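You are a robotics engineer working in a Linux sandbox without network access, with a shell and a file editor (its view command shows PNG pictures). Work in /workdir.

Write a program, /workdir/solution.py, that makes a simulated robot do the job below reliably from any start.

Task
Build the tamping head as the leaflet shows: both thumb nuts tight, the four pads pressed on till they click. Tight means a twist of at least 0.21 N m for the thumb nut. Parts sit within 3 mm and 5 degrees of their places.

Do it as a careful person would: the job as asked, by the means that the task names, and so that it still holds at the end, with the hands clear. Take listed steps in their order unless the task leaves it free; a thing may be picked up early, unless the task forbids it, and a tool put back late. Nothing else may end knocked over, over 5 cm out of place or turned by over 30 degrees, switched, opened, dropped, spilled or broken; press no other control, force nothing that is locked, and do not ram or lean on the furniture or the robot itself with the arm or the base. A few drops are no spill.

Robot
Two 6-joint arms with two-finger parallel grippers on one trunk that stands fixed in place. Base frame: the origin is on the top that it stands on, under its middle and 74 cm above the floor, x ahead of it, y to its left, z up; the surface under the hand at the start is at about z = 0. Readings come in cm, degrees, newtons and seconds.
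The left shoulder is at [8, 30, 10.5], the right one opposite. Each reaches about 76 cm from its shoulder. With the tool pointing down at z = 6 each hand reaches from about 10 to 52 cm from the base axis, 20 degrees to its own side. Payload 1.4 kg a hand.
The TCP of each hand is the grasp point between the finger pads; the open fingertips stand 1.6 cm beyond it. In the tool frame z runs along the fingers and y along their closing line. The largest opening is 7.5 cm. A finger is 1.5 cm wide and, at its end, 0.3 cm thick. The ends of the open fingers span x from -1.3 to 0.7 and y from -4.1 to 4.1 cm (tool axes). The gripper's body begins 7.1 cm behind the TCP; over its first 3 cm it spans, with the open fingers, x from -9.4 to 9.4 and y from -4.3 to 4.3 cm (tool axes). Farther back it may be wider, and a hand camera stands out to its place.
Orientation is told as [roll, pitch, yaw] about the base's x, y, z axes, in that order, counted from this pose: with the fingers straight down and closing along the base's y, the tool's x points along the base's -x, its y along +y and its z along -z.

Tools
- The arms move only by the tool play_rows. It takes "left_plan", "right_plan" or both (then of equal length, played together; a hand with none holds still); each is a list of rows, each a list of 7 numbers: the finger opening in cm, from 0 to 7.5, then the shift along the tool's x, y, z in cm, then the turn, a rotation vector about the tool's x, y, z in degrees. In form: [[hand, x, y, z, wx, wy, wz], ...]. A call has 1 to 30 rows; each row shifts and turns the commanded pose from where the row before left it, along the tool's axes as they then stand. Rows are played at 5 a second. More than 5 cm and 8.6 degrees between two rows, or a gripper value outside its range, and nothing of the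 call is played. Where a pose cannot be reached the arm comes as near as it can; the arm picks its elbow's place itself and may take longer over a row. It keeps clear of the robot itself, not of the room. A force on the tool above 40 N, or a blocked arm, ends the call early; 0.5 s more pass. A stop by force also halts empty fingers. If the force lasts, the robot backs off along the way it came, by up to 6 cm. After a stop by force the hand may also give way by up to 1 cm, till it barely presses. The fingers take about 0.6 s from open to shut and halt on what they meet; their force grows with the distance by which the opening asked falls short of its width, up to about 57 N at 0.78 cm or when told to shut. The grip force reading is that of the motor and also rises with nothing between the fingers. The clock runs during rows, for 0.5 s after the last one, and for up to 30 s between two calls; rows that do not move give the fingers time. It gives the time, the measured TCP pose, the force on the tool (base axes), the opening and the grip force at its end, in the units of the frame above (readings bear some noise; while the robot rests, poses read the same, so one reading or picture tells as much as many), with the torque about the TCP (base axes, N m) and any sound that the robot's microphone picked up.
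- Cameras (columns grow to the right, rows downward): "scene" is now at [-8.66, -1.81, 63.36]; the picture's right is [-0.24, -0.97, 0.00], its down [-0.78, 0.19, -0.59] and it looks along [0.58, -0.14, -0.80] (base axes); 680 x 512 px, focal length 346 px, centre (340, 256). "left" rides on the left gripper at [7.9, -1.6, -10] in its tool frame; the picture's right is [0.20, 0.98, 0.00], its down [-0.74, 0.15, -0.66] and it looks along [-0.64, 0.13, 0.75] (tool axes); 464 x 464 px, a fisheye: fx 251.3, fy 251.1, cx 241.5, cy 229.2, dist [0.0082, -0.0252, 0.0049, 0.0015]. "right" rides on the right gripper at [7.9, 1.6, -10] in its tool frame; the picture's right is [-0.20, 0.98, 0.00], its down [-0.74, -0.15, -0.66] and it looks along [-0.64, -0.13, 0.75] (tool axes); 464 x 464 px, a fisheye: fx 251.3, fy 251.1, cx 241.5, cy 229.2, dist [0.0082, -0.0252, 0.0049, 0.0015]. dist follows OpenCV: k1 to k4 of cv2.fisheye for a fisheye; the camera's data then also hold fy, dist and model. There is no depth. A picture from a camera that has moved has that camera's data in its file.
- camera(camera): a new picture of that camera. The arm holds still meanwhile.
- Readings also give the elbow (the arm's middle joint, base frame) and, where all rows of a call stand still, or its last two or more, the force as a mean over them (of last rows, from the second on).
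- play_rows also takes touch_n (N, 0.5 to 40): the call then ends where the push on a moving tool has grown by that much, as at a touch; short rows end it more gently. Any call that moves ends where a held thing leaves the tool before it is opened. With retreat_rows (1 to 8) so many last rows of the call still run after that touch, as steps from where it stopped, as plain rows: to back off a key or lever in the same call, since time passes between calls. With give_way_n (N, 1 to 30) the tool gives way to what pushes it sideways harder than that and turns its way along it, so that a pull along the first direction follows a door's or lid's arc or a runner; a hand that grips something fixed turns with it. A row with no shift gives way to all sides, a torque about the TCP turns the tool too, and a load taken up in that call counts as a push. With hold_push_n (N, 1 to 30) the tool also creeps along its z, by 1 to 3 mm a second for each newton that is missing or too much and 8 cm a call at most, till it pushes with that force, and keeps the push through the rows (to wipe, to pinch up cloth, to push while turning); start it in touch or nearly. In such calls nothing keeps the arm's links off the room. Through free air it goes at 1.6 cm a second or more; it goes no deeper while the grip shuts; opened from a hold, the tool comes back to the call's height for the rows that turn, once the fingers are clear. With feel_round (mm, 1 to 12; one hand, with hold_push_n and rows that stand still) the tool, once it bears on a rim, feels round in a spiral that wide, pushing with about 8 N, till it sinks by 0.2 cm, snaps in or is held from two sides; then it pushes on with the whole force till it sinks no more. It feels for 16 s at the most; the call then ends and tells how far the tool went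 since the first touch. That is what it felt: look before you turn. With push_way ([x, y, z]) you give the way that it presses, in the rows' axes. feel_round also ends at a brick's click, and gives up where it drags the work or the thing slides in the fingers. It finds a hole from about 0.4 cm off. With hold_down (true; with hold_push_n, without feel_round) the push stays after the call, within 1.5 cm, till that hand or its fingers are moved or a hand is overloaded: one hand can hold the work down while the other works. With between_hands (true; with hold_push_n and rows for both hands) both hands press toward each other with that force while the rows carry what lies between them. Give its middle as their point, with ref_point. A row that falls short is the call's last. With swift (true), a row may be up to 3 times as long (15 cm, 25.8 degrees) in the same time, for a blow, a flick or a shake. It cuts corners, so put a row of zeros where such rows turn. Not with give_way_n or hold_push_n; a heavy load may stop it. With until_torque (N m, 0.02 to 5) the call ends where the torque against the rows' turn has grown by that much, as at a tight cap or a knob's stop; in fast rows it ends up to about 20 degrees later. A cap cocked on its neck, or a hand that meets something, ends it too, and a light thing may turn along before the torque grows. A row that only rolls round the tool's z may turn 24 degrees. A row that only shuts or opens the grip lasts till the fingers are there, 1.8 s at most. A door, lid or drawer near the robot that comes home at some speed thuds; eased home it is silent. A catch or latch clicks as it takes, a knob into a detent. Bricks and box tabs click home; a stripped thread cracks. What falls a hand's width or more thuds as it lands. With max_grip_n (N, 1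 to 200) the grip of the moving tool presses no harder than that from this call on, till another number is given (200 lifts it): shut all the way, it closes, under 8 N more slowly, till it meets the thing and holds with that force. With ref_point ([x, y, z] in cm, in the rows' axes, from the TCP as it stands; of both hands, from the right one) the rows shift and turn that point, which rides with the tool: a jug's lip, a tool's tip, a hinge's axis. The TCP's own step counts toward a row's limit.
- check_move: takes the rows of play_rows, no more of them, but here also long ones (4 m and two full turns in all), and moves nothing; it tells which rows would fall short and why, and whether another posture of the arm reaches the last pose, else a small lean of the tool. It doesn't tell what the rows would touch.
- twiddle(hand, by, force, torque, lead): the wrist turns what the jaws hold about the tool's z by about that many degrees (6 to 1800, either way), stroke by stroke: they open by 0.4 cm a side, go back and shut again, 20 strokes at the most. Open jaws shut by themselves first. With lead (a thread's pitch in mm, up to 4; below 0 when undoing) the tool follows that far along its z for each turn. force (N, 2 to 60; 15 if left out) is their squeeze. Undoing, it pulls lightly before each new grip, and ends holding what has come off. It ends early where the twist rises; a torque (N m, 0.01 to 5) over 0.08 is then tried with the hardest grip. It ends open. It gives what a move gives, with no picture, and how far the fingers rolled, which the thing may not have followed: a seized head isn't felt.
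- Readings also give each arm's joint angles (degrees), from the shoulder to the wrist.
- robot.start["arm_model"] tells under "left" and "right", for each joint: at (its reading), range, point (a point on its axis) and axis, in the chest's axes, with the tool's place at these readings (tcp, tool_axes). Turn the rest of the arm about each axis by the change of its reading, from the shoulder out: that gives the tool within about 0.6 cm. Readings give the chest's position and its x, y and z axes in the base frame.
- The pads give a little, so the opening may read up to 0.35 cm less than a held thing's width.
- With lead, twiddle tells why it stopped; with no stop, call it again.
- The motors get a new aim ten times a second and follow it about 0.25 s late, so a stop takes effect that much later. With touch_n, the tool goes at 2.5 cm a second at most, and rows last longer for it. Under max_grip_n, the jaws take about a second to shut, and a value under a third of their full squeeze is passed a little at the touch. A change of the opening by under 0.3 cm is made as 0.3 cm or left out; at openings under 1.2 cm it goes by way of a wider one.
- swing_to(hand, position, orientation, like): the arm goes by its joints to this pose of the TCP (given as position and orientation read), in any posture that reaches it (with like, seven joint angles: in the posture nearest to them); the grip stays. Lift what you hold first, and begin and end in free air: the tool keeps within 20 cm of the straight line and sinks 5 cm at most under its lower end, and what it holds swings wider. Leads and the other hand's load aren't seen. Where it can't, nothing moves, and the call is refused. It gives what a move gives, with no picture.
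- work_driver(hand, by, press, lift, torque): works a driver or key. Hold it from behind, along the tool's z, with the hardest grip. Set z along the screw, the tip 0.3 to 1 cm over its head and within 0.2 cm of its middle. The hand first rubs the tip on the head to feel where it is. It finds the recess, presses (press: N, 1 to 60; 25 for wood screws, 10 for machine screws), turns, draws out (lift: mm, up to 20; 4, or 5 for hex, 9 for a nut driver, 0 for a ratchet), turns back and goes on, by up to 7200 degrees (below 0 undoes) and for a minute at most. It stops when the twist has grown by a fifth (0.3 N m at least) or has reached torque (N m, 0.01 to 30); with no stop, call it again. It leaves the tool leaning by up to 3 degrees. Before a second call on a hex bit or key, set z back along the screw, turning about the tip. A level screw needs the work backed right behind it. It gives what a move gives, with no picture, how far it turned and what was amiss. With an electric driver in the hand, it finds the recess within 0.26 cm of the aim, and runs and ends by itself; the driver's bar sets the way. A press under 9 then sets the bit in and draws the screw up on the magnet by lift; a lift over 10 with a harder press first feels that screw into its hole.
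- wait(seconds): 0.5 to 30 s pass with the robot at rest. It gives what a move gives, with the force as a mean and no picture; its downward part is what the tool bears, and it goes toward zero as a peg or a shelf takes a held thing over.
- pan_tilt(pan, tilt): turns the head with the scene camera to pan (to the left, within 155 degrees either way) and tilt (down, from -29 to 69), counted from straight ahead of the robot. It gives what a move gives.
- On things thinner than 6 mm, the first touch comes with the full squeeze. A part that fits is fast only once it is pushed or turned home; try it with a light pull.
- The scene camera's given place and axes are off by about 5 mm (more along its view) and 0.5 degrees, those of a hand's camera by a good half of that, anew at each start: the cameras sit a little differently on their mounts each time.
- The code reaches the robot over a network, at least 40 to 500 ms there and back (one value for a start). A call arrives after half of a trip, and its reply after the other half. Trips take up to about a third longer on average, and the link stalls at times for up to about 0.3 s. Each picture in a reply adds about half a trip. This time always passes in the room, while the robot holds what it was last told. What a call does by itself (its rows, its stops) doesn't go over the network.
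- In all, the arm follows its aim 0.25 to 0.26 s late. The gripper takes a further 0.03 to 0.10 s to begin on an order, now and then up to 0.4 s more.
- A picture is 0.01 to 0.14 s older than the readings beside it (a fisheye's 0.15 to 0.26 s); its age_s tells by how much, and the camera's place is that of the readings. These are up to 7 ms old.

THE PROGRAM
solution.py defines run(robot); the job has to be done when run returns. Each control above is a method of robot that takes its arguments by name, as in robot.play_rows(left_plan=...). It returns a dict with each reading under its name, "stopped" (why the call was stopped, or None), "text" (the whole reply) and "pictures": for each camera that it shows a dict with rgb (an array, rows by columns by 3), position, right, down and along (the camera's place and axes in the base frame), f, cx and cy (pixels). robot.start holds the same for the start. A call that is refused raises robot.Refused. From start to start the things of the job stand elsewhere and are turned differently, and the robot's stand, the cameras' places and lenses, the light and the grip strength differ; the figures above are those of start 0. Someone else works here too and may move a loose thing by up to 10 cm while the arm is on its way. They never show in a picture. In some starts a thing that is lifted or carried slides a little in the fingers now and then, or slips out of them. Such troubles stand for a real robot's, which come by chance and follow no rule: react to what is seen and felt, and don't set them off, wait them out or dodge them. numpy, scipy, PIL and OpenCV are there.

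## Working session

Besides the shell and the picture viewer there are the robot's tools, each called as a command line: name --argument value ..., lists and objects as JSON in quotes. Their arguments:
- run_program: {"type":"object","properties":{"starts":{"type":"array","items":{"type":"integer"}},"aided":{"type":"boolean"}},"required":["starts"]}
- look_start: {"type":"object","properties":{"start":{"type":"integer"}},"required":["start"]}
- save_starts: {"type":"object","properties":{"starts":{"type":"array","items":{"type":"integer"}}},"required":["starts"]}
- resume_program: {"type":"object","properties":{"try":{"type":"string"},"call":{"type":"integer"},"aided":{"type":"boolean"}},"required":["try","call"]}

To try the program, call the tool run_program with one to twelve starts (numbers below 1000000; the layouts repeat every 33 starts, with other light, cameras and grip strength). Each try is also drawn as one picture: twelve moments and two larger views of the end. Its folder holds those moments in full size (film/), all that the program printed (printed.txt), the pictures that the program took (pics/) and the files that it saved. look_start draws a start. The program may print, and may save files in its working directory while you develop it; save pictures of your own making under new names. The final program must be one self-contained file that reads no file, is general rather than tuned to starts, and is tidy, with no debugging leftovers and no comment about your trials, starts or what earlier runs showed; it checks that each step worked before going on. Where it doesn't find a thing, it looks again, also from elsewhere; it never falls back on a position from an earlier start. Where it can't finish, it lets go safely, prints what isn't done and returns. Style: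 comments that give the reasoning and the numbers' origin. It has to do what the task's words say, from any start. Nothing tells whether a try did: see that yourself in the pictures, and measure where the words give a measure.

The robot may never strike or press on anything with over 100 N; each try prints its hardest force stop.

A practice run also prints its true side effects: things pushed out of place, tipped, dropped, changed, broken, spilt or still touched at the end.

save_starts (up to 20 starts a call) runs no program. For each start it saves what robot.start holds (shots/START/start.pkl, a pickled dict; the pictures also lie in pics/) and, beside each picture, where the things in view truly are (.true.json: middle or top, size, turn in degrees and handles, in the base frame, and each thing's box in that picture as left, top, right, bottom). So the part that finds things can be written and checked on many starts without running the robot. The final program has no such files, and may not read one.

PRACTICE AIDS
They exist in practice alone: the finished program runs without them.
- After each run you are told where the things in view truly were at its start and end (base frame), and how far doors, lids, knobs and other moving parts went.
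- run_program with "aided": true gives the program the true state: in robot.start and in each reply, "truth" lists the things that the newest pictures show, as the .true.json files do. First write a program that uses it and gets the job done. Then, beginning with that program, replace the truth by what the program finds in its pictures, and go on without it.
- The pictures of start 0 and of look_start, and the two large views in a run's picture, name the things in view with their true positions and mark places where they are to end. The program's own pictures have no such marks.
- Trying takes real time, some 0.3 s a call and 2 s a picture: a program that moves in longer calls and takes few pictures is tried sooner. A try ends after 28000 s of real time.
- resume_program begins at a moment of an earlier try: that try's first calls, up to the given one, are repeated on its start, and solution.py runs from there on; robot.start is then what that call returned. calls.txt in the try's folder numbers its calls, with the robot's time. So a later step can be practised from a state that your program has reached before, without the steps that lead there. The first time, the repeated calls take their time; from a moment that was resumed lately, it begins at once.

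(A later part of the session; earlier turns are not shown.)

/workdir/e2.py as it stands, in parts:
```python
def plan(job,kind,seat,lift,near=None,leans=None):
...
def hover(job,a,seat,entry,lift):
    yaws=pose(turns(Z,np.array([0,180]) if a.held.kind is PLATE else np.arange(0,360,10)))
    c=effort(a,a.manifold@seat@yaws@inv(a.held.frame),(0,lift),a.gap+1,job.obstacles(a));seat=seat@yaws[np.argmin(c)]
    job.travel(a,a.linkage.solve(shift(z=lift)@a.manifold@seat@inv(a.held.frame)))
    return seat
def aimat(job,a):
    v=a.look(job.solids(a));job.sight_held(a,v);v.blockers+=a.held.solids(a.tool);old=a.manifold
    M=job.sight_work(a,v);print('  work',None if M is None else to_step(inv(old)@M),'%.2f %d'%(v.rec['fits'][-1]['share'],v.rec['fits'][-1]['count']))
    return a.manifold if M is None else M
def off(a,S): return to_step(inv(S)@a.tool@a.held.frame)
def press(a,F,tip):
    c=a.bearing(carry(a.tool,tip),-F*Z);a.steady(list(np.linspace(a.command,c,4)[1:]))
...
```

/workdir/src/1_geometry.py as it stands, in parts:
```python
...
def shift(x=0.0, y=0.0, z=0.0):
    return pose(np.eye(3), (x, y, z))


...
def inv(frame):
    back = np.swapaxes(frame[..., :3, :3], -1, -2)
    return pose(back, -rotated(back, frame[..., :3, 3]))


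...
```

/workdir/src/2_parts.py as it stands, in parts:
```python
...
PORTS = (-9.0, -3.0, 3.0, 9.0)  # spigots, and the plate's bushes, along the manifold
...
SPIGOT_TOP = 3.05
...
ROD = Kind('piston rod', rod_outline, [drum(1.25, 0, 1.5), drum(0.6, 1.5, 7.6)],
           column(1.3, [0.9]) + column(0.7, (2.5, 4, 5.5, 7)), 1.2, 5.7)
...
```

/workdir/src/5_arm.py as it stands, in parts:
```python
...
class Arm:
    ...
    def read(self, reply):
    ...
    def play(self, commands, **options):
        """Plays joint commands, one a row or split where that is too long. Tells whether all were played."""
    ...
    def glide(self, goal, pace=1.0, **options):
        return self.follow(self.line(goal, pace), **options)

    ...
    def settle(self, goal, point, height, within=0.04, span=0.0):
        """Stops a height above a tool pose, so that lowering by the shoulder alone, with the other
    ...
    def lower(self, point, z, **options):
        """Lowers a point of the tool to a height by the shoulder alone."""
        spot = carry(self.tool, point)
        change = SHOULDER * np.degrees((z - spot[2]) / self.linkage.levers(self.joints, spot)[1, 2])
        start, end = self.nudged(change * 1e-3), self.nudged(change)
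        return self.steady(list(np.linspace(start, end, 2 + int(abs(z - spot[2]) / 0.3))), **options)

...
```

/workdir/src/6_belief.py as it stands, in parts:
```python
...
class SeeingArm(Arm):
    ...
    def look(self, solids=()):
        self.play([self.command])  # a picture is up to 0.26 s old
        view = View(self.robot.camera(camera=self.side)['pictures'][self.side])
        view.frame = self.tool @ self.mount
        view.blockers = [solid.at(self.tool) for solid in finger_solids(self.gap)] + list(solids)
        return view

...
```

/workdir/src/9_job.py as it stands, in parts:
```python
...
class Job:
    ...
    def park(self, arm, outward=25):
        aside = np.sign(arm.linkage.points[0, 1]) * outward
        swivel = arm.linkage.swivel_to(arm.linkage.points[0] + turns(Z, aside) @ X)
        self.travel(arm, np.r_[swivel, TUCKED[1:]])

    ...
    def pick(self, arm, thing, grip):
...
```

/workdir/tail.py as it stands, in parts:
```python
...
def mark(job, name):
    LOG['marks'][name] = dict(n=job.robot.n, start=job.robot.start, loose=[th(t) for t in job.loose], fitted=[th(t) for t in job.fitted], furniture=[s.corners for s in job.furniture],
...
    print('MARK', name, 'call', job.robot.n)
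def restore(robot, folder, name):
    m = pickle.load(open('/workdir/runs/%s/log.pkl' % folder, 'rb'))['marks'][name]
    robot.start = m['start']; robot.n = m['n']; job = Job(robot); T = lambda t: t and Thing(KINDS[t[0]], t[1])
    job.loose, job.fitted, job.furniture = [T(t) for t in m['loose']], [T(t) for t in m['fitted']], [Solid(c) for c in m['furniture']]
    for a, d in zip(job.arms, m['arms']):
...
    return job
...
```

```bash
cd /workdir && cat src/5_arm.py src/6_belief.py
```

```text
# ---------------------------------------------------------------------------- moving an arm

# As measured on the joints, in degrees: how far friction lets each trail its command, how that
# grows with each N m of load, and how far its link trails the motor through play in the gears.
BAND = np.array([0.3, 0.3, 0.3, 0.45, 0.55, 0.45])
BAND_GROWTH = 0.1
SLACK = np.array([0.17, 0.06, 0.03, 0.03, 0.09, 0.06])
STIFFNESS = np.radians([80, 80, 80, 10, 10, 10])  # N m for each degree of lag
USUAL_LOADS = np.array([0, 7, 4.5, 0, 0, 0])
SHOULDER = np.array([0, 1, 0, 0, 0, 0])
WIDE_OPEN = 7.5

# What is unknown of an arm, with its spread: each joint's offset (degrees), its change with the
# joint's load (degrees for each N m), and the step from the camera's stated mount to its true one.
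ARM_SPREAD = [2.0] * 6 + [0.01, 0.2, 0.25, 0.45, 0.4, 0.01] + [0.25, 0.25, 0.4, 0.35, 0.35, 0.35]


class Arm:
    """Joint angles are true ones, as far as known, unless they are called reading or command."""

    def __init__(self, robot, side, errors):
        self.robot, self.side, self.errors = robot, side, errors
        self.linkage = Linkage(robot.start, side)
        self.opening, self.held, self.command = WIDE_OPEN, None, None
        self.read(robot.start)
        self.stated_mount = inv(self.linkage.place(self.reading)) @ View(robot.start['pictures'][side]).frame

    def read(self, reply):
        self.reply = reply
        turn = Rotation.from_euler('xyz', reply[self.side + '_orientation'], degrees=True).as_matrix() @ DOWN
        told = np.array(reply[self.side + '_joint angles'])[self.linkage.moving]
        # The pose is read to finer steps than the joint angles.
        finer = self.linkage.solve(pose(turn, reply[self.side + '_position']))
        self.reading = finer if abs(finer - told).max() < 1 else told
        self.gap = reply[self.side + '_finger_gap']
        if self.command is None or 'commanded pose is now the measured' in reply['text']:
            self.command = self.reading

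    def error(self, joints, errors=None):
        errors = self.errors if errors is None else errors
        return errors[..., :6] + errors[..., 6:12] * (self.linkage.loads(joints) - USUAL_LOADS)

    @property
    def pull(self):
        """For each joint, the way it was last pulled, from -1 to 1."""
        return np.clip((self.command - self.reading) / 0.15, -1, 1)

    @property
    def joints(self):
        return self.reading + self.error(self.reading) - SLACK * self.pull

    @property
    def tool(self):
        return self.linkage.place(self.joints)

    @property
    def mount(self):
        return self.stated_mount @ to_pose(self.errors[12:])

    def band(self, joints):
        return BAND + BAND_GROWTH * abs(self.linkage.loads(joints))

    def balls(self, joints, opening, held=None):
        """Arm, hand and load as balls: centres for each posture, and radii."""
        hand = hand_balls(opening, self.mount[:3, 3])
        if held is not None:
            hand = np.vstack([hand, np.c_[carry(held.frame, held.kind.balls[:, :3]), held.kind.balls[:, 3]]])
        centres, radii = arm_balls(self.linkage, joints)
        return np.concatenate([carry(self.linkage.place(joints), hand[:, :3]), centres], -2), np.r_[hand[:, 3], radii]

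    def anchor(self):
        """Rows count from the commanded pose, which no reading tells; a swing sets it."""
        self.command = self.reading
        tool = self.linkage.place(self.command)
        orientation = Rotation.from_matrix(tool[:3, :3] @ DOWN).as_euler('xyz', degrees=True)
        self.read(self.robot.swing_to(hand=self.side, position=tool[:3, 3].tolist(), orientation=orientation.tolist()))

    def play(self, commands, **options):
        """Plays joint commands, one a row or split where that is too long. Tells whether all were played."""
        path = [self.command]
        for command in commands:
            ends = np.array([path[-1], command])
            for count in itertools.count(1):
                tools = self.linkage.place(np.linspace(*ends, count + 1))
                steps = to_step(inv(tools[:-1]) @ tools[1:])
                if length(steps[:, :3]).max() < 4 and length(steps[:, 3:]).max() < 8.3:
                    break
            path.extend(np.linspace(*ends, count + 1)[1:])
        tools = self.linkage.place(np.array(path))
        rows = np.c_[np.full(len(path) - 1, self.opening), to_step(inv(tools[:-1]) @ tools[1:])]
        for first in range(0, len(rows), 30):
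            reply = self.robot.play_rows(**{self.side + '_plan': rows[first:first + 30].tolist()}, **options)
            self.command = path[min(first + 30, len(rows))]
            self.read(reply)
            if reply['stopped'] or 'out of reach' in reply['text']:
                if self.command is not self.reading:
                    self.anchor()
                return False
        return True

    def lead(self, path):
        """Commands that lead each joint by what it trails. A joint that need not move is left be."""
        at, way, command, commands = self.joints, np.sign(self.pull), self.command, []
        path = np.array(path)
        for goal, error, band in zip(path, self.error(path - self.errors[:6]), self.band(path)):
            moves = (abs(goal - at) > 0.1) | ((goal - at) * way > 0)
            way, at = np.where(moves, np.sign(goal - at), way), np.where(moves, goal, at)
            command = np.where(moves, goal - error + way * (band + SLACK), command)
            commands.append(command)
        return commands

    def steady(self, commands=(), **options):
        """Plays commands and lets the arm come to rest. The robot takes up a small change of the
        command only along with a larger one, so the shoulder's is stirred within its friction."""
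        last = commands[-1] if len(commands) else self.command
        before = commands[-2] if len(commands) > 1 and commands[-2][1] != last[1] else self.reading
        stirred = last - SHOULDER * (0.7 if last[1] > before[1] else -0.7)
        return self.play([*commands, stirred, last, stirred, last], **options)

    def follow(self, path, **options):
        return self.steady(self.lead(path), **options)

    def line(self, goal, pace, start=None):
        """Postures along the straight line to a tool pose, pace cm (or twice as many degrees) apart."""
        start = self.tool if start is None else start
        step = to_step(inv(start) @ goal)
        count = int(max(length(step[:3]), length(step[3:]) / 2) / pace) + 1
        path = self.linkage.solve(np.array([start @ to_pose(step * (i + 1) / count) for i in range(count)]))
        if self.linkage.leeway(path - self.errors[:6]).min() < 0.5:
            raise Trouble('a straight move is out of reach')
        return path

    def glide(self, goal, pace=1.0, **options):
        return self.follow(self.line(goal, pace), **options)

    def landing(self, goal, point, joints, span):
        """The turns of the shoulder and the wrist that take a point of the tool from where a posture
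        has it to where the goal pose has it. With a span, the tool's yaw is brought right too."""
        tool = self.linkage.place(joints)
        spot = carry(tool, point)
        rates = np.radians(np.c_[self.linkage.levers(joints, spot), self.linkage.hinges(joints)[1][:, 2]]).T
        miss = np.r_[carry(goal, point) - spot, np.radians(to_step(goal @ inv(tool))[5])]
        free = [1, 3, 4, 5] if span else [1, 3, 4]
        change = np.zeros(6)
        change[free] = np.linalg.solve(rates[:len(free), free], miss[:len(free)])
        aside = rates[:, 3:] @ change[3:] * (1, 1, 1, span)
        return change, length(aside)

    def settle(self, goal, point, height, within=0.04, span=0.0):
        """Stops a height above a tool pose, so that lowering by the shoulder alone, with the other
        joints held by their friction, lands a point of the tool within so much of its place."""
        posture = self.linkage.solve(goal)
        if self.linkage.leeway(posture - self.errors[:6]) < 1:
            raise Trouble('a place is out of reach')
        spot = carry(goal, point)
        hover = posture + SHOULDER * np.degrees(height / self.linkage.levers(posture, spot)[1, 2])
        if abs(hover - self.joints).max() > 1 and not self.glide(self.linkage.place(hover)):
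            raise Trouble('the way to a place is barred')
        for _ in range(10):
            joints = self.joints + SHOULDER * (posture - self.joints)
            coarse = np.where(abs(posture - joints) > (0.3, np.inf, 0.3, np.inf, np.inf, np.inf if span else 1), posture - joints, 0)
            change, miss = self.landing(goal, point, joints + coarse, span)
            if miss < within and not coarse.any():
                return True
            change = coarse + np.where(abs(change) > 0.04, change, 0)
            change[1] = hover[1] - self.joints[1] if abs(hover[1] - self.joints[1]) > 0.4 else 0
            self.steady([self.nudged(change)] * 2)
        return False

    def nudged(self, change):
        """The command for a small change of the joints. It errs on the short side where one turns back."""
        way = np.sign(change)
        lag = np.maximum((self.command - self.reading) * way, 0.8 * self.band(self.reading))
        return np.where(change != 0, self.reading + change + way * lag + SLACK * (way - self.pull), self.command)

    def lower(self, point, z, **options):
        """Lowers a point of the tool to a height by the shoulder alone."""
        spot = carry(self.tool, point)
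        change = SHOULDER * np.degrees((z - spot[2]) / self.linkage.levers(self.joints, spot)[1, 2])
        start, end = self.nudged(change * 1e-3), self.nudged(change)
        return self.steady(list(np.linspace(start, end, 2 + int(abs(z - spot[2]) / 0.3))), **options)

    def set_opening(self, opening, **options):
        self.opening = opening
        self.play([self.command] * 2, **options)

    def bearing(self, point, force):
        """The command that makes the tool, as it stands, bear with a force on a point."""
        lag, band = self.linkage.levers(self.joints, point) @ force / 100 / STIFFNESS, self.band(self.reading)
        return self.reading + lag + np.clip(lag, -band, band)


# ---------------------------------------------------------------------------- calibration

def finger_outline(side, opening):
    """The fingers' edges as the hand's camera sees them against the mat, on the tool's plane x = 0.4."""
    near = [(3.17, -2.91), (3.48, 0.16), (3.71, 1.35), (3.95, 1.7), (4.08, 1.52), (4.45, -0.56), (4.55, -1.07),
            (5.32, -2.92)]
    far = [(-5.37, -2.71), (-4.66, -1.0), (-4.16, 1.77), (-3.87, 1.57), (-3.69, 1.27), (-3.18, 0.17), (-2.63, -1.91),
           (-2.42, -2.81)]
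    edges = []
    for corners in near, far:
        points = np.c_[np.full(8, 0.4), corners]
        points[:, 1] -= np.sign(points[:, 1]) * (WIDE_OPEN - opening) / 2
        edges += [straight(a, b, np.cross(X, unit(b - a)), DARK, 0.2) for a, b in zip(points, points[1:])]
    mirror = (1, 1, 1) if side == 'right' else (1, -1, 1)
    return np.vstack(edges) * np.r_[mirror * 3, 1, 1, 1]


# What the arm's model leaves unexplained from one posture to the next, as a step of the camera.
UNEXPLAINED = deviations(0.05, 0.05, 0.05, 0.12, 0.12, 0.12)


class SeeingArm(Arm):
    """An arm that learns its errors, and where the manifold stands for it, with a Kalman filter."""

    def __init__(self, robot, side):
        self.state = np.zeros(6 + len(ARM_SPREAD))  # a step of the manifold, then the arm's errors
        self.spread = deviations(*[1e-3] * 6, *ARM_SPREAD)
        self.manifold = None
        self.calibrated = False
        super().__init__(robot, side, self.state[6:])

    def look(self, solids=()):
        self.play([self.command])  # a picture is up to 0.26 s old
        view = View(self.robot.camera(camera=self.side)['pictures'][self.side])
        view.frame = self.tool @ self.mount
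        view.blockers = [solid.at(self.tool) for solid in finger_solids(self.gap)] + list(solids)
        return view

    def loosen(self, distance, angle):
        """The manifold may have slid on the mat by about so much."""
        self.spread[:6, :6] += deviations(distance, distance, 0, 0, 0, angle)

    def rates(self, frame, in_hand=False):
        """How a thing seems to step, in its own frame, with each unknown of the arm."""
        errors = np.eye(len(ARM_SPREAD)) * 1e-3
        joints = self.joints + self.error(self.reading, errors) * (not in_hand)
        cameras = self.linkage.place(joints) @ self.mount @ np.array([to_pose(step) for step in errors[:, 12:]])
        return np.c_[np.zeros((6, 6)), to_step(inv(frame) @ self.tool @ self.mount @ inv(cameras) @ frame).T / 1e-3]

    def doubt(self, frame, rates, in_hand=False):
        """The covariance of where a thing seems to be."""
        camera = inv(frame) @ self.tool @ self.mount
        lever = to_step(camera @ np.array([to_pose(step) for step in np.eye(6) * 1e-3]) @ inv(camera)).T / 1e-3
        return rates @ self.spread @ rates.T + lever @ UNEXPLAINED @ lever.T * (0.1 if in_hand else 1)

    def learn(self, expected, fit, rates, doubt):
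        gain = self.spread @ rates.T @ np.linalg.inv(doubt)
        self.state += gain @ to_step(inv(expected) @ fit.frame)
        self.spread -= gain @ (doubt - fit.covariance) @ gain.T
        self.spread = (self.spread + self.spread.T) / 2
        self.manifold = self.manifold @ to_pose(self.state[:6])
        self.state[:6] = 0

    def sight_fingers(self, view):
        """The open fingers in the picture tell how the camera sits on the hand."""
        tool, blockers, view.blockers = self.tool, view.blockers, []
        rates = self.rates(tool, True)
        doubt = self.doubt(tool, rates, True) + deviations(0.04, 0.03, 0.04, 0.3, 0.3, 0.3)
        fit = view.find(tool, lambda eye: finger_outline(self.side, self.gap), doubt)
        view.blockers = blockers
        if fit.good(0.6):
            self.learn(tool, fit, rates, doubt)
            view.frame = self.tool @ self.mount
        return fit.good(0.6)

    def sight_manifold(self, view, outline):
        """Learns from the manifold in the picture. Returns its pose as seen from this posture, or None."""
        rates = self.rates(self.manifold)
        rates[:, :6] = np.eye(6)
        doubt = self.doubt(self.manifold, rates)
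        fit = view.find(self.manifold, outline, doubt)
        if not fit.good(0.55, 40):
            return None
        seen = inv(view.frame) @ fit.frame
        self.learn(self.manifold, fit, rates, doubt)
        view.frame = self.tool @ self.mount
        return view.frame @ seen

    def sight(self, view, frame, outline, spread, in_hand=False):
        """Fits a thing that lies within spread of frame."""
        return view.find(frame, outline, spread + self.doubt(frame, self.rates(frame, in_hand), in_hand))
```

```bash
cd /workdir && cat src/7_plan.py src/9_job.py && for f in e1.py e2.py e3.py tail.py dev.py build.sh; do echo "#### $f"; cat $f; done
```

```text
# ---------------------------------------------------------------------------- planning

# The camera mast stands at the origin and leans back to the head.
MAST = [Solid(drum(6.0, 0, 3.0)), Solid(np.vstack([drum(3.2, 0, 30), drum(3.2, 60, 70, -9)]))]
TUCKED = np.array([0, -60, 122, 76, 90, 0.0])  # the hand drawn in over its shoulder
RAISED = np.array([0, -12, 78, 70, 90, 0.0])  # the hand about 30 cm ahead of its shoulder and as high
ROOMY = 4.0  # cm; more clearance than this is not told apart
LEANS = np.arange(-30, 51, 10)


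def clearance(balls, solids, floor=0.0):
    """For each posture, the least gap from its balls to the solids and to a floor."""
    centres, radii = balls
    radii = np.broadcast_to(radii, centres.shape[:-1])
    gaps = np.minimum(centres[..., 2] - radii - floor, ROOMY)
    lowest, highest = centres - radii[..., None] - ROOMY, centres + radii[..., None] + ROOMY
    for solid in solids:
        near = ((highest > solid.corners.min(0)) & (lowest < solid.corners.max(0))).all(-1)
        gaps[near] = np.minimum(gaps[near], solid.distance(centres[near]) - radii[near])
    return gaps.min(-1)


def room(arm, joints, balls, solids, floor):
    """The clearance of an arm, also that of its hand and load from its own foot and upper arm."""
    centres, radii = balls
    gaps = clearance(balls, solids, floor)
    shoulder, elbow = np.moveaxis(arm.linkage.hinges(joints)[0][..., None, 1:3, :], -2, 0)
    for start, end, radius in (arm.linkage.points[0] * (1, 1, 0), shoulder, 5.5), (shoulder, elbow, 4.5):
        span, offsets = end - start, centres[..., :-ARM_BALLS, :] - start
        share = np.clip((offsets * span).sum(-1) / (span * span).sum(-1), 0, 1)
        gaps = np.minimum(gaps, (length(offsets - share[..., None] * span) - radius - radii[:-ARM_BALLS]).min(-1))
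    return gaps


def arm_solids(arm):
    """An arm where it now is, as an obstacle for the other one."""
    centres, radii = arm.balls(arm.joints, WIDE_OPEN, arm.held)
    corners = centres[:, None] + radii[:, None, None] * np.vstack([np.eye(3), -np.eye(3)]) * 1.2
    foot = drum(6.5, 0, 16) + arm.linkage.points[0] * (1, 1, 0)
    pieces = corners[:-ARM_BALLS], corners[-6:], np.vstack([corners[-ARM_BALLS:-5].reshape(-1, 3), foot])
    return [Solid(piece.reshape(-1, 3)) for piece in pieces]


def grips(kind):
    """Tool poses in a part's frame, by lean and by yaw. The hand may lean about the line along
    which its fingers close: their faces stay upright, and it reaches farther and higher."""
    yaws = np.array([0, 180]) if kind is PLATE else np.arange(0, 360, 10)
    leaning = shift(z=kind.grip) @ pose(turns(Y, -LEANS) @ DOWN) @ shift(*-PINCH)
    return pose(turns(Z, yaws)) @ leaning[:, None]


def effort(arm, tools, lifts, opening, solids):
    """How awkward each tool pose is, with those straight above it; infinite where it won't do."""
    joints = arm.linkage.solve(np.stack([shift(z=lift) @ tools for lift in lifts]))
    leeway = arm.linkage.leeway(joints - arm.errors[:6]).min(0)
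    gaps = np.zeros(leeway.shape)
    reached = leeway > (2.5 if arm.calibrated else 5)
    if reached.any():
        gaps[reached] = room(arm, joints[:, reached], arm.balls(joints[:, reached], opening), solids, -1.2).min(0)
    cost = (np.maximum(16 - leeway, 0) / 8) ** 2 + (np.maximum(1.3 - gaps, 0) / 0.5) ** 2
    cost += np.nan_to_num((joints[0, ..., 5] / 150) ** 2 + ((joints[0, ..., 4] - 90) / 60) ** 2)
    return np.where(gaps > 0.15, cost, np.inf)


def route(arm, goal, solids):
    """Postures that lead to a goal posture with room to spare, and high over the parts on a long way."""
    start = arm.joints

    def lifted(joints):
        pitch = np.array([0, 1, 1, 1, 0, 0])
        return [joints] + [joints + (hub - joints) * share * (pitch if share < 1 else [0, 1, 1, 1, 1, 1])
                           for hub in (RAISED, TUCKED) for share in (0.25, 0.5, 0.75, 1)]

    def duration(stops):
        return abs(np.diff(stops, axis=0) * (1.5, 1.5, 1, 0.7, 0.5, 0.4)).max(1).sum()

    tries = [np.array([start, up, down, goal]) for up in lifted(start) for down in lifted(goal)]
    best, least = None, -np.inf
    for stops in sorted(tries, key=duration):
        path = np.vstack([np.linspace(a, b, int(duration([a, b]) / 3) + 2)[1:] for a, b in zip(stops, stops[1:])
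                          if duration([a, b]) > 0] or [goal[None]])
        postures = np.vstack([start, path])
        centres, radii = arm.balls(postures, arm.opening, arm.held)
        gaps, heights = room(arm, postures, (centres, radii), solids, -3), (centres[..., 2] - radii).min(1)
        # Near its ends the way may be as tight and as low as they are.
        ways = [length(centres[:, 0] - centres[end, 0]) for end in (0, -1)]
        wanted = np.minimum.reduce([gaps[0] + 0.25 * ways[0], gaps[-1] + 0.25 * ways[1], 0 * gaps + 3.2])
        high = np.minimum.reduce([heights[0] + 0.4 * ways[0] - 1.5, heights[-1] + 0.4 * ways[1] - 1.5, 0 * gaps + 11])
        spare = min((gaps - wanted).min() + 0.2, (heights - high).min())
        if spare >= 0:
            return path
        if spare > least and gaps.min() > min(gaps[0], gaps[-1], 1.2) - 0.2 and heights.min() > min(*heights[[0, -1]], 3) - 0.3:
            best, least = path, spare
    if best is None:
        raise Trouble(f'there is no clear way for the {arm.side} arm')
    return best


def lookouts(arm, points, solids, count, distances):
    """Postures, unlike each other, from which the hand's camera sees all the points, with ample room."""
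    draws = np.random.default_rng(0).uniform(-1, 1, (6000, 6))
    joints = (0, 25, 70, 55, 90, 0) + draws * (25, 50, 55, 28, 35, 105)
    joints[:, 0] += arm.linkage.swivel_to(points.mean(0))
    cameras = arm.linkage.place(joints) @ arm.mount
    local = carry(inv(cameras), points)
    off = np.degrees(np.arccos(unit(local)[..., 2])).max(1)
    away = length(local.mean(1))
    steep = (cameras[:, 2, 3] - points[:, 2].mean()) / away
    cost = np.maximum(off - 38, 0) / 3 + abs(away - np.clip(away, *distances)) / 4 + np.maximum(0.6 - steep, 0) * 12
    order = [i for i in np.argsort(cost)[:600] if off[i] < 50]
    balls = arm.balls(joints[order], WIDE_OPEN)
    order = np.array(order, int)[(room(arm, joints[order], balls, solids, 8) >= ROOMY) & (arm.linkage.leeway(joints[order]) > 4)]
    if not len(order):
        return []
    joints, cost = joints[order], cost[order]
    chosen = [np.argmin(cost + off[order] / 20)]
    while len(chosen) < min(count, len(joints)):
        apart = length((joints[:, None] - joints[chosen]) * (1, 1.5, 1.5, 1.5, 1.2, 0.6)).min(1)
        chosen.append(np.argmax(apart - 20 * cost))
    return joints[chosen]


# ---------------------------------------------------------------------------- the job

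def standing(spread, turn=0.01):
    """The covariance of a thing that stands flat on the mat."""
    return deviations(spread, spread, 0.02, 0.1, 0.1, turn)


def upright(frame):
    return pose((0, 0, heading(frame[:3, 0])), frame[:3, 3])


class Job:
    def __init__(self, robot):
        self.robot = robot
        self.arms = [SeeingArm(robot, side) for side in ('left', 'right')]
        self.loose = []  # parts on the mat
        self.fitted = []  # parts on the manifold, in its frame
        self.furniture = list(MAST)

    # ---- what is where

    def solids(self, arm, without=None, manifold=None):
        manifold = arm.manifold if manifold is None else manifold
        things = [(thing, np.eye(4)) for thing in self.loose]
        if manifold is not None:
            things += [(thing, manifold) for thing in [Thing(MANIFOLD, np.eye(4))] + self.fitted]
        return [solid for thing, parent in things if thing is not without for solid in thing.solids(parent)]

    def obstacles(self, arm, without=None):
        other = self.arms[arm is self.arms[0]]
        return self.solids(arm, without) + self.furniture + arm_solids(other)

    # ---- getting about

    def travel(self, arm, goal):
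        if not arm.follow(route(arm, goal, self.obstacles(arm))):
            raise Trouble(f'the {arm.side} arm was stopped on its way')

    def park(self, arm, outward=25):
        aside = np.sign(arm.linkage.points[0, 1]) * outward
        swivel = arm.linkage.swivel_to(arm.linkage.points[0] + turns(Z, aside) @ X)
        self.travel(arm, np.r_[swivel, TUCKED[1:]])

    def calibrate(self, arm):
        ends = carry(arm.manifold, box((-15.5, 15.5), [0], [DECK]))
        fingers, seen = False, 0
        for joints in lookouts(arm, ends, self.obstacles(arm), 7, (15, 28)):
            self.travel(arm, joints)
            view = arm.look(self.solids(arm))
            fingers = fingers or arm.sight_fingers(view)
            seen += self.sight_work(arm, view) is not None
        if not fingers or seen < 4:
            raise Trouble(f'the {arm.side} camera does not make out the manifold')
        arm.calibrated = True

    def sight_work(self, arm, view):
        own = [solid.at(arm.manifold) for solid in MANIFOLD.solids]
        everything = view.blockers
        view.blockers = [solid for solid in everything if not any(np.allclose(solid.corners[:2], o.corners[:2], atol=0.5) for o in own)]
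        seen = arm.sight_manifold(view, manifold_outline)
        view.blockers = everything
        return seen

    # ---- taking a part

    def refine(self, arm, thing, spread):
        """Looks at a part on the mat to find just where it stands."""
        view = arm.look(self.solids(arm, thing))
        fit = arm.sight(view, thing.frame, thing.kind.outline, standing(spread, 2 * spread * (thing.kind is PLATE) + 0.01))
        if not fit.good(0.5):
            raise Trouble(f'the {thing.kind.name} is not where it was')
        thing.frame = upright(fit.frame)

    def pick(self, arm, thing, grip):
        kind = thing.kind
        arm.opening = min(kind.width + 2.6, WIDE_OPEN)
        self.travel(arm, arm.linkage.solve(shift(z=4.5) @ thing.frame @ grip))
        self.refine(arm, thing, 0.8)
        arm.settle(thing.frame @ grip, PINCH, 1.0, within=0.15)
        self.refine(arm, thing, 0.15)
        goal = thing.frame @ grip
        ok = arm.settle(goal, PINCH, 1.0, within=0.08, span=10.0 * (kind is PLATE))
        for _ in range(3):
            arm.lower(PINCH, carry(goal, PINCH)[2])
            print('  pick miss', ok, to_step(inv(thing.frame) @ arm.tool @ inv(grip)), carry(arm.tool, PINCH) - carry(goal, PINCH))
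            if abs(carry(arm.tool, PINCH)[2] - carry(goal, PINCH)[2]) < 0.12:
                break
        arm.set_opening(0, max_grip_n=GRIP)
        arm.play([arm.command] * 4)
        print('  gap', arm.gap, arm.reply[arm.side + '_gripper_force'], to_step(inv(thing.frame) @ arm.tool @ inv(grip)))
        self.loose.remove(thing)
        arm.held = Thing(kind, inv(arm.tool) @ thing.frame)
        arm.held.frame[1, 3] = 0
        self.sight_held(arm, arm.look(self.solids(arm)))
        arm.glide(shift(z=4) @ arm.tool)

    def sight_held(self, arm, view):
        held = arm.held
        axes = held.frame[:3, :3].T @ Y  # the fingers' closing line in the part's frame
        across = np.outer(axes, axes)
        spread = np.zeros((6, 6))
        spread[:3, :3] = 0.04 ** 2 * across + 0.2 ** 2 * (np.eye(3) - across)
        spread[3:, 3:] = 2.0 ** 2 * across + 0.4 ** 2 * (np.eye(3) - across)
        pinch = carry(inv(held.frame), PINCH)
        lever = np.eye(6)
        lever[:3, 3:] = np.radians(np.cross(np.eye(3), pinch))
        fit = arm.sight(view, arm.tool @ held.frame, held.kind.outline, lever @ spread @ lever.T, in_hand=True)
        new = inv(arm.tool) @ fit.frame
        print('  held', to_step(inv(held.frame) @ new), '%.2f %d' % (fit.share, fit.count), 'sd', np.sqrt(np.diag(fit.covariance)))
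        if fit.good(0.4):
            held.frame = new
        return fit.good(0.4)
GRIP = 50
#### e1.py
import json
def stub(job,s):
    KN={'cylinder barrel':BARREL,'piston rod':ROD,'tamping pad':PAD,'thumb nut':NUT,'guide plate':PLATE,'air manifold':MANIFOLD}
    for t in json.load(open(f'/workdir/shots/{s}/pics/000_scene.true.json'))['things']:
        T=Thing(KN[t['name']],pose((0,0,t['yaw']),(*t['centre'][:2],0)))
        if T.kind is MANIFOLD:
            for a in job.arms: a.manifold=T.frame.copy();a.loosen(.8,1.2)
        else: job.loose.append(T)
    job.furniture+= [Solid(box((54,75),(-39,7),(0,27))),Solid(box((33,41),(5,26),(0,1.8)))]
#### e2.py
def plan(job,kind,seat,lift,near=None,leans=None):
    best=(np.inf,);G=grips(kind)
    for a in job.arms:
        pl=effort(a,a.manifold@seat@G,(0,lift),kind.width+1,job.solids(a)+job.furniture).min(1)
        for t in job.loose:
            if t.kind is not kind: continue
            pk=effort(a,t.frame@G,(0,4.5),min(7.5,kind.width+2.6),job.solids(a,t)+job.furniture)
            c=pk+pl[:,None]+((LEANS[:,None]-10)/30)**2;i=np.unravel_index(np.argmin(c),c.shape)
            if c[i]<best[0]: best=(c[i],a,t,G[i],LEANS[i[0]])
    print('plan',kind.name,best[0],best[1].side,best[2].place,best[4]);return best[1:4]
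def hover(job,a,seat,entry,lift):
    yaws=pose(turns(Z,np.array([0,180]) if a.held.kind is PLATE else np.arange(0,360,10)))
    c=effort(a,a.manifold@seat@yaws@inv(a.held.frame),(0,lift),a.gap+1,job.obstacles(a));seat=seat@yaws[np.argmin(c)]
    job.travel(a,a.linkage.solve(shift(z=lift)@a.manifold@seat@inv(a.held.frame)))
    return seat
def aimat(job,a):
    v=a.look(job.solids(a));job.sight_held(a,v);v.blockers+=a.held.solids(a.tool);old=a.manifold
    M=job.sight_work(a,v);print('  work',None if M is None else to_step(inv(old)@M),'%.2f %d'%(v.rec['fits'][-1]['share'],v.rec['fits'][-1]['count']))
    return a.manifold if M is None else M
def off(a,S): return to_step(inv(S)@a.tool@a.held.frame)
def press(a,F,tip):
    c=a.bearing(carry(a.tool,tip),-F*Z);a.steady(list(np.linspace(a.command,c,4)[1:]))
def join(job,kind,seat,entry,forces,release=True,look=True):
    a,t,g=plan(job,kind,seat,entry+1.6)
    o=job.arms[a is job.arms[0]]
    if o.reading[1]>-50: job.park(o)
    job.pick(a,t,g);seat=hover(job,a,seat,entry,entry+1.6)
    for i in range(2):
        S=aimat(job,a)@seat;tip=a.held.place;n=job.robot.n
        ok=a.settle(shift(z=entry)@S@inv(a.held.frame),tip,.8);print('settle',ok,job.robot.n-n,off(a,S))
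    mark(job,'over%d'%len(job.fitted))
    a.lower(tip,S[2,3]+entry-.4);print('lower',off(a,S))
    a.glide(shift(z=-.1)@S@inv(a.held.frame),.3);print('down',off(a,S),a.reply[a.side+'_contact_force'])
    for F in forces:
        press(a,F,tip);print('press',F,off(a,S),a.reply[a.side+'_contact_force'])
    a.play([a.reading]*3)
    if not release: return a,seat,S
    a.set_opening(kind.width+1.2);a.held=None;job.fitted.append(Thing(kind,seat))
    a.glide(shift(z=3)@a.tool)
    v=a.look(job.solids(a,job.fitted[-1]));M=job.sight_work(a,v);f=a.sight(v,M@seat,kind.outline,deviations(.2,.2,.4,2,2,.01));print('check',to_step(inv(M@seat)@f.frame),f.share)
    mark(job,'done%d'%len(job.fitted))
#### e3.py
def main(robot):
    job=restore(robot,'011_start0','cal')
    for x in PORTS: join(job,BARREL,shift(x,0,DECK),.65,(5,))
    join(job,ROD,shift(PORTS[0],0,SPIGOT_TOP),4.35,(4,8,14))
#### tail.py


# ======== development harness
import pickle, time, traceback
np.set_printoptions(precision=2, suppress=True, linewidth=170)
LOG = dict(calls=[], views=[], marks={})
KINDS = {k.name: k for k in (MANIFOLD, BARREL, ROD, PLATE, NUT, PAD)}
class Rec:
    def __init__(s, robot): s._r = robot; s.n = 0; s.start = robot.start; s.Refused = robot.Refused
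    def __getattr__(s, k):
        f = getattr(s._r, k)
        def g(**kw):
            r = f(**kw); s.n += 1
            LOG['calls'].append((s.n, k, kw, {a: b for a, b in r.items() if a not in ('pictures', 'truth')}))
            if k == 'camera': s.pic = r['pictures'][kw['camera']]
            odd = [l for l in r['text'].split('\n') if l and l.split(':')[0] not in r and 'allow a turn' not in l]
            if odd and k != 'camera': print('  #%d %s' % (s.n, k), ' | '.join(odd)[:260])
            return r
        return g
_look = SeeingArm.look
def look(self, *a, **k):
    v = _look(self, *a, **k)
    v.rec = dict(n=self.robot.n, side=self.side, pic=self.robot.pic, tool=self.tool, mount=self.mount, gap=self.gap, fits=[],
                 manifold=self.manifold, held=self.held and (self.held.kind.name, self.held.frame))
    LOG['views'].append(v.rec); return v
SeeingArm.look = look
_find = View.find
def find(self, expected, outline, spread):
    f = _find(self, expected, outline, spread)
    if hasattr(self, 'rec'):
        e, p, n = self.drawn(f.frame, outline)
        ok = np.zeros(0, bool)
        if len(e):
            q, st = self.edges_near(p, n, e[:, 9:], 2); ok = (st > 1) & (abs(((q - p) * n).sum(1)) < 1)
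        self.rec['fits'].append(dict(name=outline.__name__, camera=self.frame, expected=expected, spread=spread, frame=f.frame, cov=f.covariance, share=f.share, count=f.count, px=p, ok=ok,
                                     blockers=[(b.corners, b.planes) for b in self.blockers]))
    return f
View.find = find
def th(t): return t and (t.kind.name, t.frame.copy())
def mark(job, name):
    LOG['marks'][name] = dict(n=job.robot.n, start=job.robot.start, loose=[th(t) for t in job.loose], fitted=[th(t) for t in job.fitted], furniture=[s.corners for s in job.furniture],
        arms=[dict(state=a.state.copy(), spread=a.spread.copy(), manifold=a.manifold, calibrated=a.calibrated, opening=a.opening, command=a.command, reading=a.reading, gap=a.gap, held=th(a.held)) for a in job.arms])
    print('MARK', name, 'call', job.robot.n)
def restore(robot, folder, name):
    m = pickle.load(open('/workdir/runs/%s/log.pkl' % folder, 'rb'))['marks'][name]
    robot.start = m['start']; robot.n = m['n']; job = Job(robot); T = lambda t: t and Thing(KINDS[t[0]], t[1])
    job.loose, job.fitted, job.furniture = [T(t) for t in m['loose']], [T(t) for t in m['fitted']], [Solid(c) for c in m['furniture']]
    for a, d in zip(job.arms, m['arms']):
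        a.state[:] = d.pop('state'); d['held'] = T(d['held']); d.pop('band', 0); a.__dict__.update(d)
    return job
def run(robot):
    robot = Rec(robot); t = time.time()
    try: main(robot)
    except Exception: print(traceback.format_exc()[-1500:])
    print('calls', robot.n, 'real %.0f' % (time.time() - t))
    pickle.dump(LOG, open('log.pkl', 'wb'))
#### dev.py
import glob,pickle,json,time
for _f in sorted(glob.glob('/workdir/src/[0-9]*.py')): exec(compile(open(_f).read(),_f,'exec'))
from PIL import Image
np.set_printoptions(precision=2,suppress=True,linewidth=170)
def save(a,f): Image.fromarray(np.clip(a,0,255).astype(np.uint8)).save(f)
def crop(v,items,size=300,span=None,dots=True):
    """items: list of (frame,outline); zoomed crop with the samples drawn"""
    D=[v.drawn(f,o) for f,o in items];P=np.vstack([d[1] for d in D])
    if not len(P): return np.zeros((size,size,3),np.uint8)
    c=(P.min(0)+P.max(0))/2;span=span or (P.max(0)-P.min(0)).max()*1.25+8;k=size/span
    A=np.array([[k,0,size/2-k*c[0]],[0,k,size/2-k*c[1]]]);im=np.clip(cv2.warpAffine(v.image,A,(size,size),flags=cv2.INTER_CUBIC),0,255).astype(np.uint8)
    for e,p,n in D:
        if not len(e) or not dots: continue
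        f,st=v.edges_near(p,n,e[:,9:],2);ok=(st>1)&(abs(((f-p)*n).sum(1))<1)
        for q,o in zip(p,ok): cv2.circle(im,tuple(np.int32((q@A[:,:2].T+A[:,2])*16)),16,(0,255,0) if o else (255,0,0),-1,cv2.LINE_AA,4)
    return im
def sheet(ims,cols,f='v/a.png'):
    ims=list(ims)+[ims[0]*0]*(-len(ims)%cols);save(np.vstack([np.hstack(ims[i:i+cols]) for i in range(0,len(ims),cols)]),f)
KN={'cylinder barrel':BARREL,'piston rod':ROD,'tamping pad':PAD,'thumb nut':NUT,'guide plate':PLATE,'air manifold':MANIFOLD}

def truth(s):
    T={}
    for c in('scene','left','right'):
        for t in json.load(open(f'/workdir/shots/{s}/pics/000_{c}.true.json'))['things']:
            if t['name'] in KN: T[tuple(t['centre'])]=Thing(KN[t['name']],pose((0,0,t['yaw']),(*t['centre'][:2],0)))
    return list(T.values())
def load(run):
    return pickle.load(open(glob.glob(f'/workdir/runs/{run}*/log.pkl')[0],'rb'))
def asview(r,k=-1):
    v=View(r['pic']);f=r['fits'][k] if r['fits'] else None
    v.frame=f['camera'] if f else r['tool']@r['mount']
    if f: v.blockers=[Solid(*b) for b in f['blockers']]
    return v
def show(r,ks=None,size=300,span=None,dots=True):
    """a recorded view with its recorded fits; ks: which fits to zoom on (None: whole picture)"""
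    im=View(r['pic']).image;F=r['fits'] if ks is None else [r['fits'][k] for k in ks]
    P=np.vstack([f['px'] for f in F]+[np.zeros((0,2))])
    if ks is None or not len(P): c=np.array([232,232.]);span=464
    else: c=(P.min(0)+P.max(0))/2;span=span or (P.max(0)-P.min(0)).max()*1.3+10
    k=size/span;A=np.array([[k,0,size/2-k*c[0]],[0,k,size/2-k*c[1]]]);im=np.clip(cv2.warpAffine(im,A,(size,size),flags=cv2.INTER_CUBIC),0,255).astype(np.uint8)
    for f in F if dots else []:
        for q,o in zip(f['px'],f['ok']): cv2.circle(im,tuple(np.int32((q@A[:,:2].T+A[:,2])*16)),14,(0,255,0) if o else (255,0,0),-1,cv2.LINE_AA,4)
    cv2.putText(im,str(r['n']),(2,12),0,.4,(255,255,0));return im
def lags(L,start=None):
    """per play_rows call: side, n, commands (all rows), reading before, reading after, reply"""
    start=start or list(L['marks'].values())[0]['start'];out=[];K={h:Linkage(start,h) for h in('left','right')};C={};Q={}
    rd=lambda r,h:pose(Rotation.from_euler('xyz',r[h+'_orientation'],degrees=True).as_matrix()@DOWN,r[h+'_position'])
    for n,k,kw,r in L['calls']:
        if k=='swing_to': h=kw['hand'];C[h]=pose(Rotation.from_euler('xyz',kw['orientation'],degrees=True).as_matrix()@DOWN,kw['position']);Q[h]=K[h].solve(rd(r,h))
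        if k=='play_rows':
            h='left' if 'left_plan' in kw else 'right';cs=[]
            if h not in C: continue
            for row in kw[h+'_plan']: C[h]=C[h]@to_pose(np.array(row[1:]));cs.append(C[h])
            q=K[h].solve(rd(r,h));out.append(dict(h=h,n=n,c=K[h].solve(np.array(cs)),q0=Q[h],q=q,r=r,K=K[h]));Q[h]=q
            if 'now the measured' in r['text']: C[h]=rd(r,h)
    return out
def plot(x,y,c=None,ylim=None,title='',size=(230,260),xlim=None):
    W,H=size;im=np.full((H,W,3),255,np.uint8);x=np.asarray(x,float);y=np.asarray(y,float);xl=xlim or (x.min(),x.max()+1e-6);yl=ylim or (y.min(),y.max()+1e-6)
    fx=lambda a:int(8+(a-xl[0])/(xl[1]-xl[0])*(W-16));fy=lambda a:int(H-14-(a-yl[0])/(yl[1]-yl[0])*(H-28))
    for g in np.arange(np.ceil(yl[0]*2),yl[1]*2+.01)/2 if yl[1]-yl[0]<6 else np.linspace(*yl,5): cv2.line(im,(0,fy(g)),(W,fy(g)),(150,)*3 if g==0 else (225,)*3)
    for i in range(len(x)): cv2.circle(im,(fx(x[i]),fy(y[i])),2,c[i] if c else (0,0,0),-1)
    cv2.putText(im,f'{title} y{yl[0]:.1f}..{yl[1]:.1f}',(2,11),0,.38,(0,0,0));cv2.putText(im,f'x {xl[0]:.2f}..{xl[1]:.2f}',(2,H-3),0,.38,(0,0,0));im[:,-1]=0;return im
#### build.sh
#!/bin/bash
# build.sh -> final solution.py ; build.sh exp.py -> with the dev harness and an experiment
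cd /workdir; cat src/[0-9]*.py > solution.py
if [ -n "$1" ]; then cat tail.py "$@" >> solution.py; fi
python -m py_compile solution.py
```

```bash
cd /workdir && ls -la --time-style=full-iso runs/ | tail -22; for d in runs/006*; do ls -la --time-style=full-iso $d | head -8; tail -1 $d/printed.txt; done; tail -30 runs/014_start0/printed.txt; tail -3 runs/014_start0/calls.txt
```

```text
total 68
drwxr-xr-x 17 agent agent 4096 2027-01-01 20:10:21.756950200 +0000 .
drwxr-xr-x 10 agent agent 4096 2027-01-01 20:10:06.381164685 +0000 ..
drwxr-xr-x  3 agent agent 4096 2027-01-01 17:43:35.148578752 +0000 003_start20
drwxr-xr-x  4 agent agent 4096 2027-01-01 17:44:55.592582145 +0000 004_start0
drwxr-xr-x  4 agent agent 4096 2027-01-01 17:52:41.980601816 +0000 005_start0
drwxr-xr-x  4 agent agent 4096 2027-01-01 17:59:00.052617763 +0000 006_start10
drwxr-xr-x  4 agent agent 4096 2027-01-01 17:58:59.084617722 +0000 006_start20
drwxr-xr-x  4 agent agent 4096 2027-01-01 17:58:55.636617576 +0000 006_start30
drwxr-xr-x  4 agent agent 4096 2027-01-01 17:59:08.412618115 +0000 006_start5
drwxr-xr-x  4 agent agent 4096 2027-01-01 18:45:46.968736154 +0000 007_start0
drwxr-xr-x  4 agent agent 4096 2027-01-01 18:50:52.980749061 +0000 008_start0
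drwxr-xr-x  4 agent agent 4096 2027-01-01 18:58:49.804769172 +0000 009_start0
drwxr-xr-x  4 agent agent 4096 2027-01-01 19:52:08.672904095 +0000 010_start0
drwxr-xr-x  4 agent agent 4096 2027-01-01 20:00:24.708925017 +0000 011_start0
drwxr-xr-x  4 agent agent 4096 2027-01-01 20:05:51.288938792 +0000 012_start6
drwxr-xr-x  4 agent agent 4096 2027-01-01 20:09:01.320946807 +0000 013_start6
drwxr-xr-x  4 agent agent 4096 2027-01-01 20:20:25.920975682 +0000 014_start0
total 39136
drwxr-xr-x  4 agent agent     4096 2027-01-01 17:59:00.052617763 +0000 .
drwxr-xr-x 17 agent agent     4096 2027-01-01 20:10:21.756950200 +0000 ..
-rw-r--r--  1 agent agent     2262 1970-01-01 00:00:00.000000000 +0000 calls.txt
drwxr-xr-x  2 agent agent     4096 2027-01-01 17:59:00.040617762 +0000 film
-rw-r--r--  1 agent agent  1209768 1970-01-01 00:00:00.000000000 +0000 film.png
-rw-r--r--  1 agent agent 38828063 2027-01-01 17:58:50.948617379 +0000 log.pkl
drwxr-xr-x  2 agent agent     4096 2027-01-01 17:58:47.575082338 +0000 pics
total 39152
drwxr-xr-x  4 agent agent     4096 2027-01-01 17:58:59.084617722 +0000 .
drwxr-xr-x 17 agent agent     4096 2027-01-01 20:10:21.756950200 +0000 ..
-rw-r--r--  1 agent agent     2264 1970-01-01 00:00:00.000000000 +0000 calls.txt
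drwxr-xr-x  2 agent agent     4096 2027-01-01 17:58:59.060617721 +0000 film
-rw-r--r--  1 agent agent  1228243 1970-01-01 00:00:00.000000000 +0000 film.png
-rw-r--r--  1 agent agent 38827812 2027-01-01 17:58:50.320617352 +0000 log.pkl
drwxr-xr-x  2 agent agent     4096 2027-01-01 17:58:47.177980744 +0000 pics
total 39100
drwxr-xr-x  4 agent agent     4096 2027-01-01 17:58:55.636617576 +0000 .
drwxr-xr-x 17 agent agent     4096 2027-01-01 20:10:21.756950200 +0000 ..
-rw-r--r--  1 agent agent     2262 1970-01-01 00:00:00.000000000 +0000 calls.txt
drwxr-xr-x  2 agent agent     4096 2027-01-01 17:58:55.620617576 +0000 film
-rw-r--r--  1 agent agent  1179409 1970-01-01 00:00:00.000000000 +0000 film.png
-rw-r--r--  1 agent agent 38828087 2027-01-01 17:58:46.156617177 +0000 log.pkl
drwxr-xr-x  2 agent agent     4096 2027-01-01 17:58:43.370942061 +0000 pics
total 39112
drwxr-xr-x  4 agent agent     4096 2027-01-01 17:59:08.412618115 +0000 .
drwxr-xr-x 17 agent agent     4096 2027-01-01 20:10:21.756950200 +0000 ..
-rw-r--r--  1 agent agent     2264 1970-01-01 00:00:00.000000000 +0000 calls.txt
drwxr-xr-x  2 agent agent     4096 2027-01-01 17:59:08.396618115 +0000 film
-rw-r--r--  1 agent agent  1189055 1970-01-01 00:00:00.000000000 +0000 film.png
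-rw-r--r--  1 agent agent 38828037 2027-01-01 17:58:59.024617719 +0000 log.pkl
drwxr-xr-x  2 agent agent     4096 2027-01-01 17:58:56.350098574 +0000 pics
MARK over3 call 230
lower [ 0.01  0.09  0.4   0.13  0.26 -0.05]
down [ 0.04  0.05  0.06  0.19  0.35 -0.04] [1.6, 0.0, 5.7]
press 5 [-0.03  0.04  0.02  0.05  0.38  0.1 ] [-0.4, -0.6, 8.2]
check [ 0.09  0.03  0.06  0.34 -0.98 -0.05] 0.8387096774193549
MARK done4 call 238
plan piston rod 4.976200854830917 right [19.9 14.7  0. ] 20
  pick miss True [-0.1   0.1  -0.18  0.22  0.33 -0.36] [ 0.09 -0.06 -0.18]
  pick miss True [-0.14  0.13 -0.18  0.23  0.31 -0.36] [ 0.13 -0.08 -0.18]
  pick miss True [-0.15  0.15 -0.17  0.27  0.4  -0.39] [ 0.13 -0.09 -0.17]
  gap 1.09 48.7 [-0.15  0.13 -0.15  0.14  0.36 -0.46]
  held [-0.04  0.08  0.04 -0.33  0.5   0.08] 0.86 44 sd [0.03 0.03 0.06 0.77 0.5  0.46]
Traceback (most recent call last):
  File "solution.py", line 1146, in run
    try: main(robot)
         ~~~~^^^^^^^
  File "solution.py", line 1203, in main
    join(job,ROD,shift(PORTS[0],0,SPIGOT_TOP),4.35,(4,8,14))
    ~~~~^^^^^^^^^^^^^^^^^^^^^^^^^^^^^^^^^^^^^^^^^^^^^^^^^^^^
  File "solution.py", line 1185, in join
    job.pick(a,t,g);seat=hover(job,a,seat,entry,entry+1.6)
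                         ~~~~~^^^^^^^^^^^^^^^^^^^^^^^^^^^^
  File "solution.py", line 1172, in hover
    job.travel(a,a.linkage.solve(shift(z=lift)@a.manifold@seat@inv(a.held.frame)))
    ~~~~~~~~~~^^^^^^^^^^^^^^^^^^^^^^^^^^^^^^^^^^^^^^^^^^^^^^^^^^^^^^^^^^^^^^^^^^^^
  File "solution.py", line 1017, in travel
    raise Trouble(f'the {arm.side} arm was stopped on its way')
<run_path>.Trouble: the right arm was stopped on its way

calls 256 real 464
254 557.5 s play_rows
255 563.9 s play_rows
256 564.8 s swing_to
```

```bash
cd /workdir && python - <<'E'
import re
p='src/5_arm.py';s=open(p).read()
s=s.replace("""            ends = np.array([path[-1], command])
""","""            ends = np.array([path[-1], np.clip(command, self.linkage.low + 0.2, self.linkage.high - 0.2)])
""")
open(p,'w').write(s)
E
cat > e3.py <<'E'
def probe(job,a,S,entry,offs,hov=.8):
    tip=a.held.place
    for o in offs:
        n=job.robot.n;ok=a.settle(shift(*o,entry)@S@inv(a.held.frame),tip,hov,within=.06);o1=off(a,S)
        a.lower(tip,S[2,3]+entry-.7);print('probe',o,job.robot.n-n,o1[:3],'->',off(a,S),a.reply[a.side+'_contact_force'])
        for F in (4,8):
            press(a,F,tip);print('   press',F,off(a,S))
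        a.play([a.reading]*2);a.glide(shift(z=entry+hov)@S@inv(a.held.frame),.5)
def main(robot):
    job=restore(robot,'014_start0','done4')
    seat=shift(PORTS[0],0,SPIGOT_TOP);entry=4.35;kind=ROD
    a,t,g=plan(job,kind,seat,entry+1.6)
    o=job.arms[a is job.arms[0]]
    if o.reading[1]>-50: job.park(o)
    job.pick(a,t,g);seat=hover(job,a,seat,entry,entry+1.6)
    for i in range(2):
        S=aimat(job,a)@seat;tip=a.held.place;n=job.robot.n
        ok=a.settle(shift(z=entry)@S@inv(a.held.frame),tip,.8);print('settle',ok,job.robot.n-n,off(a,S))
    mark(job,'rodover')
    a.lower(tip,S[2,3]+entry-.7);print('lower',off(a,S))
    for F in (3,6,9):
        press(a,F,tip);print('press',F,off(a,S),a.reply[a.side+'_contact_force'])
    a.look()
    a.glide(shift(z=-.1)@S@inv(a.held.frame),.3);print('down',off(a,S),a.reply[a.side+'_contact_force'])
    for F in (4,8,12):
        press(a,F,tip);print('press',F,off(a,S),a.reply[a.side+'_contact_force'])
    a.look()
    mark(job,'rodin')
E
./build.sh e1.py e2.py e3.py
```

```text
(no output)
```

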